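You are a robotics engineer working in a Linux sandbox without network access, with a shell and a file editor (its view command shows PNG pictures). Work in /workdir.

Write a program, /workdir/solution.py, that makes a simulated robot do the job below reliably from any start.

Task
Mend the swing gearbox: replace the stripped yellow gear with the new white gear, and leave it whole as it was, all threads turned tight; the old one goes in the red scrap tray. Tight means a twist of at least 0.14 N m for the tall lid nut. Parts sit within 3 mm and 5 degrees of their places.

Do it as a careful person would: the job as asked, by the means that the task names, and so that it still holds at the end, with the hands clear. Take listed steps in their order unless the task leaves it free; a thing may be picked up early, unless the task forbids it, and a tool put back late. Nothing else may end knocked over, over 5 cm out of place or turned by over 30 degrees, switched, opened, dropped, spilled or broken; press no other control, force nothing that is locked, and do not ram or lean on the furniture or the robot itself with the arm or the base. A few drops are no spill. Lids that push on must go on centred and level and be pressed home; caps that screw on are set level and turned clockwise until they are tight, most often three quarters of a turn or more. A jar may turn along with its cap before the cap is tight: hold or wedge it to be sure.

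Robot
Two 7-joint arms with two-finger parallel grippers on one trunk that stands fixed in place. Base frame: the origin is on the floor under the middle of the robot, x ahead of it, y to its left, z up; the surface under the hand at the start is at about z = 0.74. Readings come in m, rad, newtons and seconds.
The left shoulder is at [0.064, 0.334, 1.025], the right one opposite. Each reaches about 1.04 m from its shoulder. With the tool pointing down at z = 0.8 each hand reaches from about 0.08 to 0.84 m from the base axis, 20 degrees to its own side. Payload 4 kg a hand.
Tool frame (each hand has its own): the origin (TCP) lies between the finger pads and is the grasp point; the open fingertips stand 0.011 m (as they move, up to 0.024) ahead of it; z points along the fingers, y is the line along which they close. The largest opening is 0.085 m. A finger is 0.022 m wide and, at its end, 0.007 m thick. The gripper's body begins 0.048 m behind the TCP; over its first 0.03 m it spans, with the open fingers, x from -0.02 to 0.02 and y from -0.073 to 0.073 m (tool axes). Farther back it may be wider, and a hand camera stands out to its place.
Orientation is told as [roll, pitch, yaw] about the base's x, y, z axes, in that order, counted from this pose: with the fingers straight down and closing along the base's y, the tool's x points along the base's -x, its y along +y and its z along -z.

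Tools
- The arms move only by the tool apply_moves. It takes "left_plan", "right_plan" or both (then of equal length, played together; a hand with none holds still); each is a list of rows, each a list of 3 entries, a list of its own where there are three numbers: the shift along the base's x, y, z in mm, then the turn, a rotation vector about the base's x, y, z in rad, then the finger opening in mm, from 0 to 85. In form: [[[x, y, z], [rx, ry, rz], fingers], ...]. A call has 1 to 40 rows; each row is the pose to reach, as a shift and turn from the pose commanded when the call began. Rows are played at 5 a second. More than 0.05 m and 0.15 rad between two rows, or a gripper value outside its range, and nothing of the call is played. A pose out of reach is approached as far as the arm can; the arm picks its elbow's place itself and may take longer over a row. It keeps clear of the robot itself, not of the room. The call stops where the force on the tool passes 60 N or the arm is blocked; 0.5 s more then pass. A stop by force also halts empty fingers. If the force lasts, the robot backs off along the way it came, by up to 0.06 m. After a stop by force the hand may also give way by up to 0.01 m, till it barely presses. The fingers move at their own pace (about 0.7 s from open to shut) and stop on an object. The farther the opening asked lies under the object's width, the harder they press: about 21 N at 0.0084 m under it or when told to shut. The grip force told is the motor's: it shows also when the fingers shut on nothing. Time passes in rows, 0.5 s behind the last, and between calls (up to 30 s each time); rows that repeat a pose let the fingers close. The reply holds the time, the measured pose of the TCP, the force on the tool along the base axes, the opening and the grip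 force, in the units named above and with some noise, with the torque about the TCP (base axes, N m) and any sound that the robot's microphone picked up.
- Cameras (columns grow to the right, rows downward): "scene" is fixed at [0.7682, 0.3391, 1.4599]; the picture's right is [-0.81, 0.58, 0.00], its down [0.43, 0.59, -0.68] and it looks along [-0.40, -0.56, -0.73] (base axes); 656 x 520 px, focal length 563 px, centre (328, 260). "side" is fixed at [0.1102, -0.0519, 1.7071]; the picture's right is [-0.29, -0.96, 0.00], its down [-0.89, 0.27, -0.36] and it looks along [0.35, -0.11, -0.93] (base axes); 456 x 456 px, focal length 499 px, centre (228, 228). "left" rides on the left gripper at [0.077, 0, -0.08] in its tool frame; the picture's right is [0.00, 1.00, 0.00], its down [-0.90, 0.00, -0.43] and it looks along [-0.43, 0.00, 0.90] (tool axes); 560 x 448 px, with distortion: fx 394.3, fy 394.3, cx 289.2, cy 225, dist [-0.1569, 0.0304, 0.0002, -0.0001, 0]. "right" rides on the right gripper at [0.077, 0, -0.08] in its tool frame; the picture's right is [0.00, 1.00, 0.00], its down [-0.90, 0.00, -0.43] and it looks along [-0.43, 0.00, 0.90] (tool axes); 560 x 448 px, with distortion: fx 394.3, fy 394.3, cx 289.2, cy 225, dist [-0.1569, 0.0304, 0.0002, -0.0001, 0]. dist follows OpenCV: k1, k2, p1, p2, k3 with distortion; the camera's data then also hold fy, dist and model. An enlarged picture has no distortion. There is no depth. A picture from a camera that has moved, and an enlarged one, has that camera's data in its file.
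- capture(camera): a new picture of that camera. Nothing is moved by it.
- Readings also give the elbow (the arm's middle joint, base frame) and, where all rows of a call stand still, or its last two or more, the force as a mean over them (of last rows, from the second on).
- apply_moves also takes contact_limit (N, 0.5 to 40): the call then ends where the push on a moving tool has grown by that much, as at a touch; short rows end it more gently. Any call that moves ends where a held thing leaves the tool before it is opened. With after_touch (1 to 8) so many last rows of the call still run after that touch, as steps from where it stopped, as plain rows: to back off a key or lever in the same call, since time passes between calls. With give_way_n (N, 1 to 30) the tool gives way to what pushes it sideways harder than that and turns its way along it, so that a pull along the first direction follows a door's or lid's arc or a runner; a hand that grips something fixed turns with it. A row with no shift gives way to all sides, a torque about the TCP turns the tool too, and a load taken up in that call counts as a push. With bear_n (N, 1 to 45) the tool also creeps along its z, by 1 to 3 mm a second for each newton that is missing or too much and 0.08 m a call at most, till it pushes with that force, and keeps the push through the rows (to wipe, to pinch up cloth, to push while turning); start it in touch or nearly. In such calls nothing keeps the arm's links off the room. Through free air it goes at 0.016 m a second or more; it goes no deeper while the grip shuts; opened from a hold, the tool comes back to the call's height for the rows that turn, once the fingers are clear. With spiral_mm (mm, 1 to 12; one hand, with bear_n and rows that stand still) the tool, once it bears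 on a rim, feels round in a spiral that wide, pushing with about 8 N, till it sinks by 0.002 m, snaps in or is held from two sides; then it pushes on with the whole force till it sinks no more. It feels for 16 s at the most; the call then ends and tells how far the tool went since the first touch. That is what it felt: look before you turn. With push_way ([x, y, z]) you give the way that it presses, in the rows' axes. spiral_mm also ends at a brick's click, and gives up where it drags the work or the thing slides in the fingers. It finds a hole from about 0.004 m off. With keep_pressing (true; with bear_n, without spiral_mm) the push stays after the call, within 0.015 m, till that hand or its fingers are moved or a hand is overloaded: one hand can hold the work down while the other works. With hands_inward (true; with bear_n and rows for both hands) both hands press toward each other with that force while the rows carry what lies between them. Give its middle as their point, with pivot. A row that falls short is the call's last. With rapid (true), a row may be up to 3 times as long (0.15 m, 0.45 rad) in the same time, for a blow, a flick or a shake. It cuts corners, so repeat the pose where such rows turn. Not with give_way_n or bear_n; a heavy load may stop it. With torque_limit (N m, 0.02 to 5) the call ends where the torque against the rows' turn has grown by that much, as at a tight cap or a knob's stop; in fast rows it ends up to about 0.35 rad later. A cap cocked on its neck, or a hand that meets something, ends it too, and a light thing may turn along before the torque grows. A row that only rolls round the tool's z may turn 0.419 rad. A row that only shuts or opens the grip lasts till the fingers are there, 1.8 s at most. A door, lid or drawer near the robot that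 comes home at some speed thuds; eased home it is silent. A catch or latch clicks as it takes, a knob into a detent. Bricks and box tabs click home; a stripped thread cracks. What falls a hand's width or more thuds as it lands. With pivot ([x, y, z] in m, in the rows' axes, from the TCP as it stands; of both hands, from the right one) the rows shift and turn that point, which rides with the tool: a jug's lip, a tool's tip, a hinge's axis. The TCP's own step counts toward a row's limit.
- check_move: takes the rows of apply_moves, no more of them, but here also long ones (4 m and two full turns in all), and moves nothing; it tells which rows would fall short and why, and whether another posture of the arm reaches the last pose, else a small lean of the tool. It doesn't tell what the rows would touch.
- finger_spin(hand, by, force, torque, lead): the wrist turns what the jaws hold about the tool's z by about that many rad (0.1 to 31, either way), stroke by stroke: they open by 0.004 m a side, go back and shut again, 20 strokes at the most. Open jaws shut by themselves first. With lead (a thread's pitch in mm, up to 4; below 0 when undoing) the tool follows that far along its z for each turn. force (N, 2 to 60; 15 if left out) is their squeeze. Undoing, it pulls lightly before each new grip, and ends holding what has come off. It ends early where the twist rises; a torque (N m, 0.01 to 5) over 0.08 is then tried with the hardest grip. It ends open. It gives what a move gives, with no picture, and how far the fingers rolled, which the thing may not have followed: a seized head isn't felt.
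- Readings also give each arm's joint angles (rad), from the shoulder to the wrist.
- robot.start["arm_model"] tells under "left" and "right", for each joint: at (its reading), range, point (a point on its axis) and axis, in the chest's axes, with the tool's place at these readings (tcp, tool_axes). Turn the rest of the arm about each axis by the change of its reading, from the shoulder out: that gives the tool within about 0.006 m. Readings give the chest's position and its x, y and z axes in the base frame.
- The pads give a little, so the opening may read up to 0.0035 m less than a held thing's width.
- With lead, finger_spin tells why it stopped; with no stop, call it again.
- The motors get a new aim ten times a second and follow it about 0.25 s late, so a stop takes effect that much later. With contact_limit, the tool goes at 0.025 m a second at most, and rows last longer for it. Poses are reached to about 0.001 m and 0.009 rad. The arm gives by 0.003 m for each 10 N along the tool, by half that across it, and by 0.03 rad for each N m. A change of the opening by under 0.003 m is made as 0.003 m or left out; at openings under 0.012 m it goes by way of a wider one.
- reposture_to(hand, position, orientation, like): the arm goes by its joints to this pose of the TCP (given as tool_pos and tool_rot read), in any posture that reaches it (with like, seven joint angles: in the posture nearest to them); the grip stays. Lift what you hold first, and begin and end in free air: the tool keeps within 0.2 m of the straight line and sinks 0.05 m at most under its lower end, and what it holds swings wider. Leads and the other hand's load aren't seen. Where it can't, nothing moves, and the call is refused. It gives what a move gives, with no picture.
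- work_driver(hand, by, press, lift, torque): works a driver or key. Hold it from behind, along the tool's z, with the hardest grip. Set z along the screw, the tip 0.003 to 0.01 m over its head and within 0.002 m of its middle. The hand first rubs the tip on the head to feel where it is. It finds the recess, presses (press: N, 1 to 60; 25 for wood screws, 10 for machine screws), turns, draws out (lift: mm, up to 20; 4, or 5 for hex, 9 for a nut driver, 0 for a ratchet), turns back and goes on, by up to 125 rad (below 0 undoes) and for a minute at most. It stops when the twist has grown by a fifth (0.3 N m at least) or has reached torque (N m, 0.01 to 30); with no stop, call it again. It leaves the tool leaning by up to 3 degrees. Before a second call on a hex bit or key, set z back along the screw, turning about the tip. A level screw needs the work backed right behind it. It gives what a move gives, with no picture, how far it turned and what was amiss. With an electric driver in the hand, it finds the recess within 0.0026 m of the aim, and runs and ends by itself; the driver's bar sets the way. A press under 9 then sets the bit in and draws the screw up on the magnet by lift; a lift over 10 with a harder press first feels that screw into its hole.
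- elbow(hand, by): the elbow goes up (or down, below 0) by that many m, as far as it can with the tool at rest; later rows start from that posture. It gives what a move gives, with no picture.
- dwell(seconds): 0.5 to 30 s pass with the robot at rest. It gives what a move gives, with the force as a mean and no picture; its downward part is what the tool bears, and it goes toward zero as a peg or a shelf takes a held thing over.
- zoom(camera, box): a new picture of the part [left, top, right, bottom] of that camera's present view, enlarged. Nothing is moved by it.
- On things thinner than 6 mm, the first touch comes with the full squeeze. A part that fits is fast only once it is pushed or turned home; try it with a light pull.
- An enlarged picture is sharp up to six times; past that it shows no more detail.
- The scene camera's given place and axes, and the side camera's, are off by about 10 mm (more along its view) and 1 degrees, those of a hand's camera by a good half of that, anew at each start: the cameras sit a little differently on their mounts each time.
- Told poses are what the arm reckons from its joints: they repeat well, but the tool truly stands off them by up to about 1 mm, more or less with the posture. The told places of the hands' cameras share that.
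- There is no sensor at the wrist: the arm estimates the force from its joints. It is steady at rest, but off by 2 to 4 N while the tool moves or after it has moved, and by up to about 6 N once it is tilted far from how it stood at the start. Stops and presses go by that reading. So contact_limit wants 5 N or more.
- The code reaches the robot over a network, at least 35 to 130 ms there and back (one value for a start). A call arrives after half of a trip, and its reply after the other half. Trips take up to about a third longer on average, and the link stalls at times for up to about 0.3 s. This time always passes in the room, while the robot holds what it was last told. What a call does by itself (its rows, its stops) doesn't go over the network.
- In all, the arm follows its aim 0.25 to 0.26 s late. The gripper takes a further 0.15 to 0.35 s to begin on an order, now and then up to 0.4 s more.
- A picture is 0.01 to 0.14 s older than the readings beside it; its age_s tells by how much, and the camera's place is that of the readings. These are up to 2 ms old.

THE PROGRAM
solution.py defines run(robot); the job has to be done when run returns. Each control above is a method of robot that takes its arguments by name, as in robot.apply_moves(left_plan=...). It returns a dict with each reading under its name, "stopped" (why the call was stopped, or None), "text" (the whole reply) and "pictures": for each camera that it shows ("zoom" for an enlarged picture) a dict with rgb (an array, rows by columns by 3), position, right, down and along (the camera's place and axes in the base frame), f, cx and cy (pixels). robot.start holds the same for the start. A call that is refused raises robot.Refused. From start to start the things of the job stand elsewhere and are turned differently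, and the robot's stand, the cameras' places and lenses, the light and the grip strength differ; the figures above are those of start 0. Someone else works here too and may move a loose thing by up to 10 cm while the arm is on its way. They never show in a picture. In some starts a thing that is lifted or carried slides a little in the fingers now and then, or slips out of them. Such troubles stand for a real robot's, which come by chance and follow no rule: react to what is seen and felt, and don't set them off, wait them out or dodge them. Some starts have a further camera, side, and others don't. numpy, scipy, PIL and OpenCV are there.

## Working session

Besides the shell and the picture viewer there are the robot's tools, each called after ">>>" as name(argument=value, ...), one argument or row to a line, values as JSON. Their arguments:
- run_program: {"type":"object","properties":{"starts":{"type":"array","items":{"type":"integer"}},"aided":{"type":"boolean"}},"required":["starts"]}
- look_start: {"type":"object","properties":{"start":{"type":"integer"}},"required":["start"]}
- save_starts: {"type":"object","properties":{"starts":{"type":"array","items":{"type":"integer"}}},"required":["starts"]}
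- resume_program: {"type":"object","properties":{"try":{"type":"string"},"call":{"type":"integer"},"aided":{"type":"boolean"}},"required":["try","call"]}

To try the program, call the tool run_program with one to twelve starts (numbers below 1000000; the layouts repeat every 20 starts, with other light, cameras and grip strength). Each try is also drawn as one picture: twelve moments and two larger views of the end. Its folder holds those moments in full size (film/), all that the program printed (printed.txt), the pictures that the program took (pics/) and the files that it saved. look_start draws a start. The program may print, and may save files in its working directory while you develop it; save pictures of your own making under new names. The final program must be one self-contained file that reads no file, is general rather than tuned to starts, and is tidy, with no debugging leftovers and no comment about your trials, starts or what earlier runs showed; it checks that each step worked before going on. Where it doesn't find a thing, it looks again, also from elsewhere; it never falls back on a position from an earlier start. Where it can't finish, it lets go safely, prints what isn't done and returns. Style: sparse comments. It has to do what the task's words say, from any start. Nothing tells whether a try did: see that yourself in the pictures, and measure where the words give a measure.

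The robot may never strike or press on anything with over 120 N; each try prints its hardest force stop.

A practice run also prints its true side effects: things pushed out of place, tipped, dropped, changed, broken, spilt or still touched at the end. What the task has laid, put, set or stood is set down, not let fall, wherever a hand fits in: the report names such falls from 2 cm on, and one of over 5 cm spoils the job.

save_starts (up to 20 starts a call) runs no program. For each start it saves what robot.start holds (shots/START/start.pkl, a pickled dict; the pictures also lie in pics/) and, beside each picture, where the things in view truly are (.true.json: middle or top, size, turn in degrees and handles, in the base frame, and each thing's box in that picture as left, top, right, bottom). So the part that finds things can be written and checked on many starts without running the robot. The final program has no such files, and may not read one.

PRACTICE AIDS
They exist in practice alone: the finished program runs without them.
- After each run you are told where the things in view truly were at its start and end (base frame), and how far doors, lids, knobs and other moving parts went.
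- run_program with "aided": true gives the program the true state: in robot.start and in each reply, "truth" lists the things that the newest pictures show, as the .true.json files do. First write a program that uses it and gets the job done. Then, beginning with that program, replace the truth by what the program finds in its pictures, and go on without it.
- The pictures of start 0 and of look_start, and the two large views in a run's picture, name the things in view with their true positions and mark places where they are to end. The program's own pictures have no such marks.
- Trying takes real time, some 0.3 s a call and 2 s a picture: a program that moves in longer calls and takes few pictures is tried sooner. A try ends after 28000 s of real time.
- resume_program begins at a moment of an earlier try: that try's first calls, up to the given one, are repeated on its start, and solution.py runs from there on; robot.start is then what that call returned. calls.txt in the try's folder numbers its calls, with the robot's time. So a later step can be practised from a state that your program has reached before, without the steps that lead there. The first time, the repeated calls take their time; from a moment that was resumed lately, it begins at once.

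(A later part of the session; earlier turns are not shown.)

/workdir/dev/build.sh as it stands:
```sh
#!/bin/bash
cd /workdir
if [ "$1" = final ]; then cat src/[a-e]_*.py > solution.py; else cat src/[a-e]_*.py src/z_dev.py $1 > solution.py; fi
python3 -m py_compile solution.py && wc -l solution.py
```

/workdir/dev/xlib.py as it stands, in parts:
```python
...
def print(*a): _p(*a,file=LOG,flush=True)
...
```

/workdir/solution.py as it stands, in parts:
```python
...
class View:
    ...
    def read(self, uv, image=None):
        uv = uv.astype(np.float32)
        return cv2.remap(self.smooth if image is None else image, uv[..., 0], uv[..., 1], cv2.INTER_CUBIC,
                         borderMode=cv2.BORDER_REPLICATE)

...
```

```bash
cd /workdir && grep -E "finger" runs/040_start105/log.txt | cut -c1-400; rng(){ awk -F'#' -v a=$2 -v b=$3 '{split($2,x," "); if (x[1]>=a && x[1]<=b) print}' runs/$1/log.txt | cut -c1-${4:-260}; }; rng 040_start104 255 270; rng 040_start104 608 620;  rng 040_start105 565 575
```

```text
 986.5 #492      finger 0 {'by': 0.7, 'force': 35, 'torque': 0.18, 'lead': 0.8} [ 389.7 -207.7  855.9] [0.004, -0.004, -2.922] F [-0.8  1.1  0.3] Tz 0.09 w29.6 g0 ey-0.26 sw111 q7 -0.03 fingers rolled: 0.035 strokes: 2 stopped: the twist at the wrist rose to the torque asked for
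1000.3 #495      finger 0 {'by': 0.35, 'force': 35, 'torque': 0.21, 'lead': 0.8} [ 390.1 -207.6  856. ] [0.002, 0.005, -3.037] F [-0.9  2.2  0.9] Tz 0.15 w29.6 g0 ey-0.26 sw109 q7 -0.13 fingers rolled: 0.122 strokes: 2 stopped: the twist at the wrist rose to the torque asked for
1009.2 #498      finger 0 {'by': 0.35, 'force': 35, 'torque': 0.25, 'lead': 0.8} [ 390.1 -207.6  856.1] [-0.002, -0.002, -3.133] F [-0.9  1.2  0.1] Tz -0.02 w29.6 g0 ey-0.26 sw98 q7 -0.25 fingers rolled: 0.349 strokes: 1
1144.2 #542      finger 0 {'by': 0.7, 'force': 35, 'torque': 0.18, 'lead': 0.8} [ 390.  -305.9  856.1] [0.002, 0.003, -3.06] F [-0.6  1.   1.4] Tz -0.04 w30.4 g0 ey-0.30 sw104 q7 0.13 fingers rolled: 0.244 strokes: 2 stopped: the twist at the wrist rose to the torque asked for
1159.5 #545      finger 0 {'by': 0.35, 'force': 35, 'torque': 0.21, 'lead': 0.8} [ 390.  -305.9  856. ] [-0.002, 0.002, 3.129] F [-1.4  0.2  0.9] Tz 0.11 w30.4 g0 ey-0.30 sw101 q7 0.05 fingers rolled: 0.192 strokes: 2 stopped: the twist at the wrist rose to the torque asked for
1168.3 #548      finger 0 {'by': 0.35, 'force': 35, 'torque': 0.25, 'lead': 0.8} [ 389.9 -305.9  855.8] [-0.002, 0.002, -3.136] F [ 0.3 -0.2  0.8] Tz -0.02 w30.4 g0 ey-0.31 sw95 q7 0.02 fingers rolled: 0.349 strokes: 1
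 506.5 #255       look 98 pose-aim [0.17 0.23 0.1 ] [-2. -0. -2.]
 506.5 #255        fit PEGS 0.06 moved [ 0.2   0.59 -0.97]
 506.5 #255        fit PEGS 0.63 moved [0.55 0.2  0.1 ]
 506.5 #255   -> find_support board None [360.44  67.51 740.51] r[0.0, -0.0, -0.206]
 506.5 #255   -> track board False [360.44  67.51 740.51] r[0.0, -0.0, -0.206]
 506.5 #256         TRUE tall lid nut (0.36, 0.09, 0.871) -43.0 21
 508.6 #257         TRUE tall lid nut (0.429, 0.098, 0.892) -41.0 6
 508.6 #257         TRUE tall lid nut (0.39, -0.206, 0.822) -90.0 0
 508.6 #257      apply_ 5  [429.7  94.9 929.2] [0.009, -0.005, 1.63] F [-2.4  0.6 -2. ] Tz 0.1 w19.2 g33 ey-0.10 sw59 q7 -2.20
 513.4 #258         TRUE tall lid nut (0.429, 0.098, 0.792) -41.0 6
 513.4 #258      apply_ 21 {'contact_limit': 10} [429.5  95.2 829.2] [0.01, -0.005, 1.63] F [-1.5 -0.2 -1.5] Tz 0.2 w19.2 g32 ey-0.07 sw62 q7 -2.16
 513.4 #259       look 99 pose-aim [-0.42  0.06 -0.05] [ 1. -1.  3.]
 513.4 #260 sight_held lid nut was [  0.36  -0.62 -54.49] r[-0.003, -0.012, -1.571]
 513.4 #260        fit NUT 0.42 moved [-0.02 -0.82 -0.14]
 513.4 #260        fit NUT 0.40 moved [-0.11 -1.01 -0.06]
 513.4 #260        fit NUT 0.39 moved [-0.09  0.14 -0.18]
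 513.4 #260        fit NUT 0.19 moved [ 0.03 -0.03 -0.38]
 513.4 #260        fit NUT 0.22 moved [ 0.03 -0.16  1.07]
 513.4 #260        fit NUT 0.14 moved [-0.04 -0.09  0.35]
 513.4 #260        fit NUT 0.10 moved [-0.08  0.05  0.53]
 513.4 #260        fit NUT 0.18 moved [-0.08 -0.09 -1.19]
 513.4 #260   -> sight_held lid nut None local [ -0.46  -0.56 -54.63] r[0.0, -0.014, -1.571]
 513.4 #260        fit BOARD 0.60 moved [-0.42 -0.2  -0.01]
 513.4 #260        fit BOARD 0.65 moved [-0.49 -0.24  0.01]
 513.4 #260        fit PEGS 0.48 moved [0.17 0.22 0.04]
 513.4 #260   -> track board True [360.19  67.52 740.54] r[0.0, -0.0, -0.213]
 513.4 #260 lower lid nut
 515.3 #261         TRUE tall lid nut (0.43, 0.098, 0.786) -42.0 5
 515.3 #261      apply_ 3  [430.7  95.7 822.9] [0.02, 0.0, 1.621] F [-0.7  0.3 -0.9] Tz 0.2 w19.2 g33 ey-0.07 sw62 q7 -2.17
 517.4 #262         TRUE tall lid nut (0.43, 0.099, 0.781) -42.0 5
 517.4 #262         TRUE tall lid nut (0.39, -0.206, 0.822) -90.0 0
 517.4 #262      apply_ 10 {'contact_limit': 6} [430.3  95.8 818.6] [0.02, 0.0, 1.621] F [ 0.8  1.1 -0.5] Tz 0.21 w19.2 g32 ey-0.07 sw61 q7 -2.16 stopped in row 7 (right hand): TOUCH lies on the row's line, as far along as the tool got
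 517.4 #263       look 101 pose-aim [ 0.45 -0.12 -0.21] [0. 5. 1.]
 517.4 #264 sight_held lid nut was [ -0.46  -0.56 -54.63] r[0.0, -0.014, -1.571]
 517.4 #264        fit NUT 0.42 moved [ 0.1  -0.05  0.02]
 517.4 #264        fit NUT 0.41 moved [-0.01 -0.09  0.04]
 517.4 #264        fit NUT 0.29 moved [0.07 0.03 0.44]
 517.4 #264        fit NUT 0.22 moved [ 0.07 -0.05  0.91]
 517.4 #264        fit NUT 0.15 moved [-0.05  0.05  0.86]
 517.4 #264        fit NUT 0.10 moved [-0.05  0.01  0.47]
 517.4 #264        fit NUT 0.17 moved [-0.05 -0.03 -1.03]
 517.4 #264        fit NUT 0.14 moved [ 0.08 -0.01  0.43]
 517.4 #264   -> sight_held lid nut None local [ -0.52  -0.65 -54.6 ] r[0.004, -0.018, -1.571]
 522.9 #265         TRUE tall lid nut (0.431, 0.094, 0.772) -42.0 4
 522.9 #265      apply_ 3 {'bear_n': 8, 'spiral_mm': 3} [431.6  92.  809.5] [0.017, 0.0, 1.619] F [-0.7  0.3 -0.2] Tz 0.18 w19.2 g32 ey-0.07 sw62 q7 -2.15 the right tool went since the first touch: [0.0009, -0.0039, -0.009] stopped in row 3 (right hand): it sa
 522.9 #265   -> lower lid nut True [431.35  91.47 754.89] r[0.004, -0.001, 0.048]
 524.3 #266         TRUE tall lid nut (0.43, 0.095, 0.772) -42.0 0
 524.3 #266      apply_ 2  [431.6  92.  809.5] [0.017, 0.0, 1.619] F [-0.6  0.4 -0.5] Tz 0.17 w31.2 g0 ey-0.07 sw61 q7 -2.15
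 525.9 #267      apply_ 5  [431.7  92.  831.4] [0.017, 0.0, 1.619] F [-0.9  0.3 -1.9] Tz 0.06 w31.2 g0 ey-0.07 sw62 q7 -2.16
 525.9 #268       look 103 pose-aim [-0.08  0.35  0.39] [ 0. -0.  1.]
 525.9 #269        fit BOARD 0.69 moved [-0.29 -0.58  0.02]
 525.9 #269        fit BOARD 0.70 moved [-0.29 -0.61  0.03]
 525.9 #269        fit PEGS 0.62 moved [-0.12 -0.11 -0.02]
 525.9 #269   -> track board True [359.78  66.82 740.54] r[0.0, -0.0, -0.208]
 525.9 #269        fit NUT 0.61 moved [0.77 0.08 0.24]
 525.9 #269        fit NUT 0.64 moved [0.81 0.09 0.24]
 525.9 #269   -> sight lid nut True local [62.77 42.26 12.24] r[0.001, -0.001, 0.261]
 525.9 #269   -> put lid nut True [429.93  95.19 752.8 ] r[0.001, -0.001, 0.053]
 525.9 #269 take lid nut
 525.9 #270   -> choose_grasp lid nut hand [ 389.64 -206.43  856.38] r[0.0, 0.0, 3.14] w20 o31 proper True clr 4.6
1291.0 #608       look 188 pose-aim [0.15 0.07 0.66] [-2.  1.  0.]
1291.0 #609 sight_held knob was [  0.23  -0.26 -35.23] r[0.0, 0.004, 3.14]
1291.0 #609        fit KNOB 0.54 moved [ 0.22 -0.   -0.18]
1291.0 #609        fit KNOB 0.52 moved [ 0.23 -0.09 -0.19]
1291.0 #609        fit KNOB 0.46 moved [-0.07 -0.11  1.26]
1291.0 #609        fit KNOB 0.25 moved [-0.05  0.08 -0.78]
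1291.0 #609        fit KNOB 0.28 moved [-0.07  0.1  -0.12]
1291.0 #609        fit KNOB 0.24 moved [-0.04  0.07  0.36]
1291.0 #609        fit KNOB 0.25 moved [-0.04 -0.02 -0.18]
1291.0 #609        fit KNOB 0.28 moved [-0.01 -0.06  0.22]
1291.0 #609   -> sight_held knob None local [  0.01  -0.26 -35.42] r[0.002, 0.004, 3.14]
1291.0 #609        fit GEARBOX 0.82 moved [ 0.19 -0.13 -0.04]
1291.0 #609        fit GEARBOX 0.81 moved [ 0.21 -0.14 -0.03]
1291.0 #609   -> track gearbox True [ 389.59 -150.46  740.21] r[-0.0, -0.0, 0.006]
1291.0 #609 lower knob
1293.0 #610         TRUE blue swing knob (0.39, -0.15, 0.871) -90.0 0
1293.0 #610      apply_ 3  [ 389.8 -151.   894.5] [0.002, 0.002, -3.136] F [-1.   1.1 -1.2] Tz -0.08 w20.0 g32 ey-0.27 sw80 q7 -0.50
1295.3 #611         TRUE blue swing knob (0.39, -0.15, 0.862) -90.0 0
1295.3 #611      apply_ 12 {'contact_limit': 6} [ 390.  -150.5  885.1] [0.002, 0.002, -3.136] F [-2.4 -0.2 -0.9] Tz -0.03 w20.0 g31 ey-0.26 sw79 q7 -0.50 stopped in row 9 (right hand): TOUCH lies on the row's line, as far along as the tool got
1295.3 #612         TRUE blue swing knob (0.39, -0.15, 0.861) -90.0 0
1295.3 #612       look 190 pose-aim [0.75 0.03 0.11] [ 0.  2. -2.]
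1295.3 #613 sight_held knob was [  0.01  -0.26 -35.42] r[0.002, 0.004, 3.14]
1295.3 #613        fit KNOB 0.56 moved [-0.2  -0.04 -0.13]
1295.3 #613        fit KNOB 0.50 moved [-0.21 -0.15 -0.13]
1295.3 #613        fit KNOB 0.23 moved [-0.05  0.05 -0.19]
1295.3 #613        fit KNOB 0.23 moved [-0.05  0.01 -0.52]
1295.3 #613        fit KNOB 0.25 moved [-0.02  0.    0.29]
1295.3 #613        fit KNOB 0.24 moved [-0.   -0.06 -0.33]
1295.3 #613        fit KNOB 0.25 moved [ 0.03 -0.03 -0.4 ]
1295.3 #613        fit KNOB 0.23 moved [ 0.01 -0.09  0.5 ]
1295.3 #613   -> sight_held knob None local [  0.22  -0.22 -35.55] r[0.003, 0.005, 3.14]
1303.8 #614         TRUE blue swing knob (0.39, -0.151, 0.853) -90.0 1
1303.8 #614      apply_ 3 {'bear_n': 8, 'spiral_mm': 3} [ 389.1 -151.5  876.3] [-0.014, 0.014, -3.133] F [-2.6  0.9  0.2] Tz -0.04 w20.0 g31 ey-0.26 sw79 q7 -0.48 the right tool went since the first touch: [-0.0008, -0.0007, 0.0002] stopped in row 3 (right han
1303.8 #614   -> lower knob True [ 389.37 -150.78  840.76] r[0.017, -0.009, 0.007]
1303.8 #614 push_home knob
1305.2 #615         TRUE blue swing knob (0.39, -0.15, 0.853) -89.0 0
1305.2 #615      apply_ 2  [ 389.1 -151.5  876.3] [-0.014, 0.014, -3.133] F [-2.5  0.7 -0.7] Tz -0.04 w33.5 g0 ey-0.26 sw79 q7 -0.48
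1306.4 #616      apply_ 3  [ 390.2 -150.8  898.2] [-0.014, 0.016, -3.133] F [-1.1  0.2  0.2] Tz -0.05 w33.5 g0 ey-0.27 sw78 q7 -0.48
1308.0 #617      apply_ 2  [ 390.2 -150.8  898. ] [-0.014, 0.014, -3.133] F [-1.1  0.2  0. ] Tz -0.06 w0.0 g34 ey-0.27 sw78 q7 -0.48
1310.3 #618      apply_ 7 {'contact_limit': 6} [ 389.9 -150.7  889.5] [-0.014, 0.014, -3.133] F [-2.4  0.   0.1] Tz -0.05 w0.0 g34 ey-0.27 sw79 q7 -0.48 stopped in row 7 (right hand): TOUCH lies on the row's line, as far along as the tool got
1311.5 #619         TRUE blue swing knob (0.39, -0.15, 0.851) -89.0 1
1311.5 #619      apply_ 3 {'bear_n': 26} [ 389.9 -150.3  887.9] [-0.016, 0.014, -3.133] F [-6.8 -3.3 23.7] Tz -0.09 w0.0 g32 ey-0.27 sw79 q7 -0.48 heard: snap
1312.5 #620         TRUE blue swing knob (0.39, -0.15, 0.851) -89.0 0
1312.5 #620      apply_ 2  [ 390.  -150.5  888.2] [-0.014, 0.014, -3.133] F [-2.5 -0.7  2.6] Tz -0.09 w0.0 g34 ey-0.27 sw79 q7 -0.48
1312.5 #620   -> push_home knob True [ 389.59 -150.45  839.21] r[-0.0, -0.0, 0.007]
1190.5 #565       look 172 pose-aim [-0.39  0.12 -0.38] [-0.  1. -4.]
1190.5 #566         TRUE blue swing knob (0.389, -0.249, 0.877) 133.0 0
1190.5 #566 sight_held knob was [ -0.17   0.28 -35.19] r[0.002, 0.001, -1.572]
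1190.5 #566        fit KNOB 0.55 moved [-0.08 -0.12 -0.08]
1190.5 #566        fit KNOB 0.54 moved [-0.08 -0.12 -0.08]
1190.5 #566        fit KNOB 0.33 moved [-0.02 -0.25  0.2 ]
1190.5 #566        fit KNOB 0.24 moved [-0.03 -0.28  0.02]
1190.5 #566        fit KNOB 0.27 moved [ 0.02 -0.25 -0.27]
1190.5 #566        fit KNOB 0.22 moved [-0.02 -0.2   0.15]
1190.5 #566        fit KNOB 0.22 moved [ 0.01 -0.08  0.12]
1190.5 #566        fit KNOB 0.24 moved [ 0.03 -0.07  0.6 ]
1190.5 #566   -> sight_held knob None local [ -0.1    0.4  -35.27] r[0.003, 0.002, -1.572]
1190.5 #566        fit GEARBOX 0.68 moved [-0.02 -0.21 -0.03]
1190.5 #566        fit GEARBOX 0.66 moved [-0.03 -0.35 -0.04]
1190.5 #566   -> track gearbox True [ 389.66 -249.54  739.9 ] r[0.0, -0.0, 0.002]
1190.5 #566 lower knob
1192.4 #567         TRUE blue swing knob (0.389, -0.249, 0.871) 133.0 0
1192.4 #567      apply_ 3  [ 389.5 -249.1  893.6] [0.0, 0.0, -3.136] F [-0.3  1.2  0.7] Tz 0.15 w19.5 g18 ey-0.27 sw124 q7 -0.04
1194.5 #568         TRUE blue swing knob (0.39, -0.249, 0.862) 133.0 0
1194.5 #568      apply_ 12 {'contact_limit': 6} [ 389.7 -249.2  885. ] [0.002, 0.0, -3.136] F [-1.   0.4  0.9] Tz 0.07 w19.5 g18 ey-0.26 sw125 q7 -0.02 stopped in row 8 (right hand): TOUCH lies on the row's line, as far along as the tool got
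1194.5 #569       look 174 pose-aim [-0.01 -0.09 -0.16] [-1.  1.  2.]
1194.5 #570 sight_held knob was [ -0.1    0.4  -35.27] r[0.003, 0.002, -1.572]
1194.5 #570        fit KNOB 0.53 moved [-0.   -0.01 -0.05]
1194.5 #570        fit KNOB 0.52 moved [ 0.01 -0.   -0.04]
1194.5 #570        fit KNOB 0.29 moved [-0.02 -0.07  0.04]
1194.5 #570        fit KNOB 0.25 moved [ 0.   -0.09 -0.11]
1194.5 #570        fit KNOB 0.23 moved [-0.01 -0.13 -0.18]
1194.5 #570        fit KNOB 0.18 moved [-0.03 -0.06 -0.15]
1194.5 #570        fit KNOB 0.19 moved [ 0.02 -0.1  -0.09]
1194.5 #570        fit KNOB 0.26 moved [ 0.03 -0.02  0.63]
1194.5 #570   -> sight_held knob None local [ -0.1    0.42 -35.33] r[0.002, 0.002, -1.572]
1198.1 #571         TRUE blue swing knob (0.39, -0.25, 0.853) 134.0 1
1198.1 #571      apply_ 3 {'bear_n': 8, 'spiral_mm': 3} [ 390.2 -249.9  875.9] [-0.002, 0.004, -3.136] F [-1.8  1.   2.8] Tz 0.13 w19.5 g18 ey-0.26 sw125 q7 -0.01 the right tool went since the first touch: [0.0003, -0.0009, -0.0093] stopped in row 3 (right han
1198.1 #571   -> lower knob True [ 390.44 -250.25  840.57] r[-0.002, -0.0, 1.575]
1198.1 #571 push_home knob
1199.4 #572         TRUE blue swing knob (0.39, -0.25, 0.853) 134.0 0
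1199.4 #572      apply_ 2  [ 390.2 -249.8  875.9] [-0.002, 0.004, -3.136] F [-1.8  1.1  2.3] Tz 0.13 w33.6 g0 ey-0.26 sw125 q7 -0.01
1200.6 #573      apply_ 3  [ 389.1 -249.5  898.1] [-0.002, 0.005, -3.136] F [-0.8  0.6  0.3] Tz -0.04 w33.6 g0 ey-0.27 sw121 q7 -0.04
1202.0 #574      apply_ 2  [ 389.2 -249.4  898.1] [-0.002, 0.005, -3.136] F [-0.5  0.4  0.4] Tz -0.05 w0.0 g19 ey-0.27 sw121 q7 -0.04
1203.9 #575      apply_ 7 {'contact_limit': 6} [ 389.9 -248.6  889.2] [-0.002, 0.004, -3.136] F [-0.2  0.   2.2] Tz 0.15 w0.0 g14 ey-0.27 sw123 q7 -0.03 stopped in row 7 (right hand): TOUCH lies on the row's line, as far along as the tool got
```

```bash
cd /workdir && cp -r src dev/src_040 && dev/build.sh final && (python3 -m pyflakes solution.py 2>&1 | head; awk 'length>120 {print FILENAME":"FNR": "length": "$0}' src/[a-e]_*.py); python3 - <<'E'
import re,collections
s=open('/workdir/solution.py').read()
names=set(re.findall(r'def (\w+)',s))|set(re.findall(r'^([A-Z_]+)\b',s,re.M))|set(re.findall(r'self\.(\w+)',s))|set(re.findall(r'\b([A-Z][A-Z_]+)\b',s))
for n in sorted(names):
    c=len(re.findall(r'\b'+n+r'\b',s))
    if c<2: print('once',n)
E
```

```text
1465 solution.py
python3.13: No module named pyflakes
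src/a_core.py:137: 123:             hidden |= np.where(rate < 0, crossing, 0).max(1).clip(0) < np.where(rate > 0, crossing, 1).min(1).clip(None, 1)
src/a_core.py:280: 124:     """Slide each pose sideways by up to `reach`, at any of the `rises`, to where its edges match best; best poses first."""
src/b_models.py:15: 121: GEAR = Shape([disc(15, 0, 8, style='mask'), disc(7.5, 8, 20), ring(3.19, 20), Prism(TEETH, 8, 8, 'line')], 1.5, floors=1)
src/b_models.py:19: 134: LID = Shape([block(-22.9, 22.9, -44, 29.8, 0, 30), disc(9, 30, 36.9), ring(3.65, 36.9), block(-20.3, 20.3, -41.3, 27.3, 0, 0, 'line')]
src/b_models.py:43: 134: TRAY = Shape([block(-65, 65, -50, 50, 0, 4, 'mask'), block(-65, 65, -50, 50, 28, 28, 'line'), block(-62, 62, -47, 47, 28, 28, 'line')]
src/b_models.py:45: 123:                 for side in ((-65, -62, -50, 50), (62, 65, -50, 50), (-65, 65, -50, -47), (-65, 65, 47, 50))], 3, floors=1)
src/b_models.py:50: 127:     (200, 900, -900, 900, 0, 60), (230, 900, -900, 900, 0, 130), (265, 900, -900, 900, 0, 300), (-900, 900, 400, 900, 0, 60))],
src/b_models.py:149: 123:     return Part('lid', [LID], white, 40, (0, -7, 34), 12, pinches, [(PI, 18.4), (PI / 2, 23), (0.75, 35)], 0.3, 2 * PI, 27)
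src/b_models.py:159: 137:     return Part(name, [GEAR, GEAR_ON_EDGE, FALLEN_GEAR], tint, 16, (0, 0, 33), 5, pinches, [(0.62, 17), (2.2, 11), (PI, 10)], 0.5, TOOTH)
src/c_find.py:17: 128:         surround = np.percentile([np.roll(cv2.GaussianBlur(shade, (0, 0), 0.8), shift, (0, 1)) for shift in around], 80, axis=0)
src/c_find.py:115: 123:     T, _ = fit(part.outline(start), start, views, slack, np.geomspace(0.14 * part.size, 0.7, 3), others, pose(part.centre))
src/c_find.py:117: 124:     if all(shape is ROOM or shape.distance(mapped(inverse(P) @ T, [part.centre])) > 1.5 * part.size for shape, P in others):
src/c_find.py:148: 128:         start = scan(part.outline(poses[0]), poses, views, part.size + 12, part.size / 25, part.trace, np.arange(-12, 13, 2))[0]
src/d_hand.py:32: 123:     return max(abs(span - 485) / 239, np.arccos(np.clip(-forearm @ T[:3, 2], -1, 1)) / 2.0, abs(wrist_yaw(T) - 3.6) / 2.85)
src/d_hand.py:54: 121:         """Tells whether the elbow has drifted toward the wall or the trunk, beyond its swing with the hand's heading."""
src/d_hand.py:88: 122:         return max(map(strain, self.path(targets, 40))) <= max(0.95, *(strain(T) + 0.01 for T in (self.aim, targets[-1])))
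src/d_hand.py:129: 121:             self.note(self.robot.reposture_to(hand='right', position=(T[:3, 3] / 1000).tolist(), orientation=orientation,
src/d_hand.py:182: 122:     costs = np.min([rest + 0.5 * upset + 4 * (upset > (0.45 if rest else part.steady)) for rest, upset in upsets], axis=0)
src/d_hand.py:206: 126:                     cost = 4 * stances(part, grasp)[0].min() + 0.5 * rank + 2 * abs(across[2]) + 0.03 * abs(aside) + 5 / depth
src/e_job.py:93: 126:                 views += [self.hand.zoom(wide, [point], 22 + 1.3 * part.size) for wide in self.look_at(point, yaw, tilt, 260)]
src/e_job.py:155: 132:         starts = [scan(part.shape, [raised(seat, rise) @ spun(spin) for spin in part.spins(0.072)[:4]], views, 3, part.size / 25)[0]
src/e_job.py:166: 129:                        if levels(spot, wide, others) and all(np.linalg.norm(spot - seen) > part.size for seen in places)][:count]
src/e_job.py:180: 122:                 guess = best([guess, find_part(part, spot, [self.hand.zoom(wide, [spot], 22 + 1.3 * part.size)], others)])
src/e_job.py:201: 126:         """Find a part: on the posts of these places, then round a point, round and in the gearbox, and all over the table."""
src/e_job.py:247: 131:             return fit(part.outline(start), start, views, slack + [0.003, 0.003, part.spin_slack], (reach, 0.6, 0.4), others, axes)
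src/e_job.py:269: 126:         """Options from the cheapest on. It costs extra to leave the gripper under `room` mm, or to be like a shunned pose."""
src/e_job.py:302: 140:         options = [Option(cost + 0.1 * abs(wrist_yaw(T @ grasp.local) - yaw) + lean(T @ grasp.local), T @ grasp.local, grasp.opening, grasp)
src/e_job.py:385: 126:         """Set the held part on the table, in another way than with the `used` poses of the hand, and add this one to them."""
src/e_job.py:485: 122:         hand.move(raised(hand.aim, part.pose[2, 3] + max(place.post, part.height) + 38 - hand.aim[2, 3]), step=10, rest=2)
once BORDER_REPLICATE
once INTER_CUBIC
once TM_CCORR
once run
```

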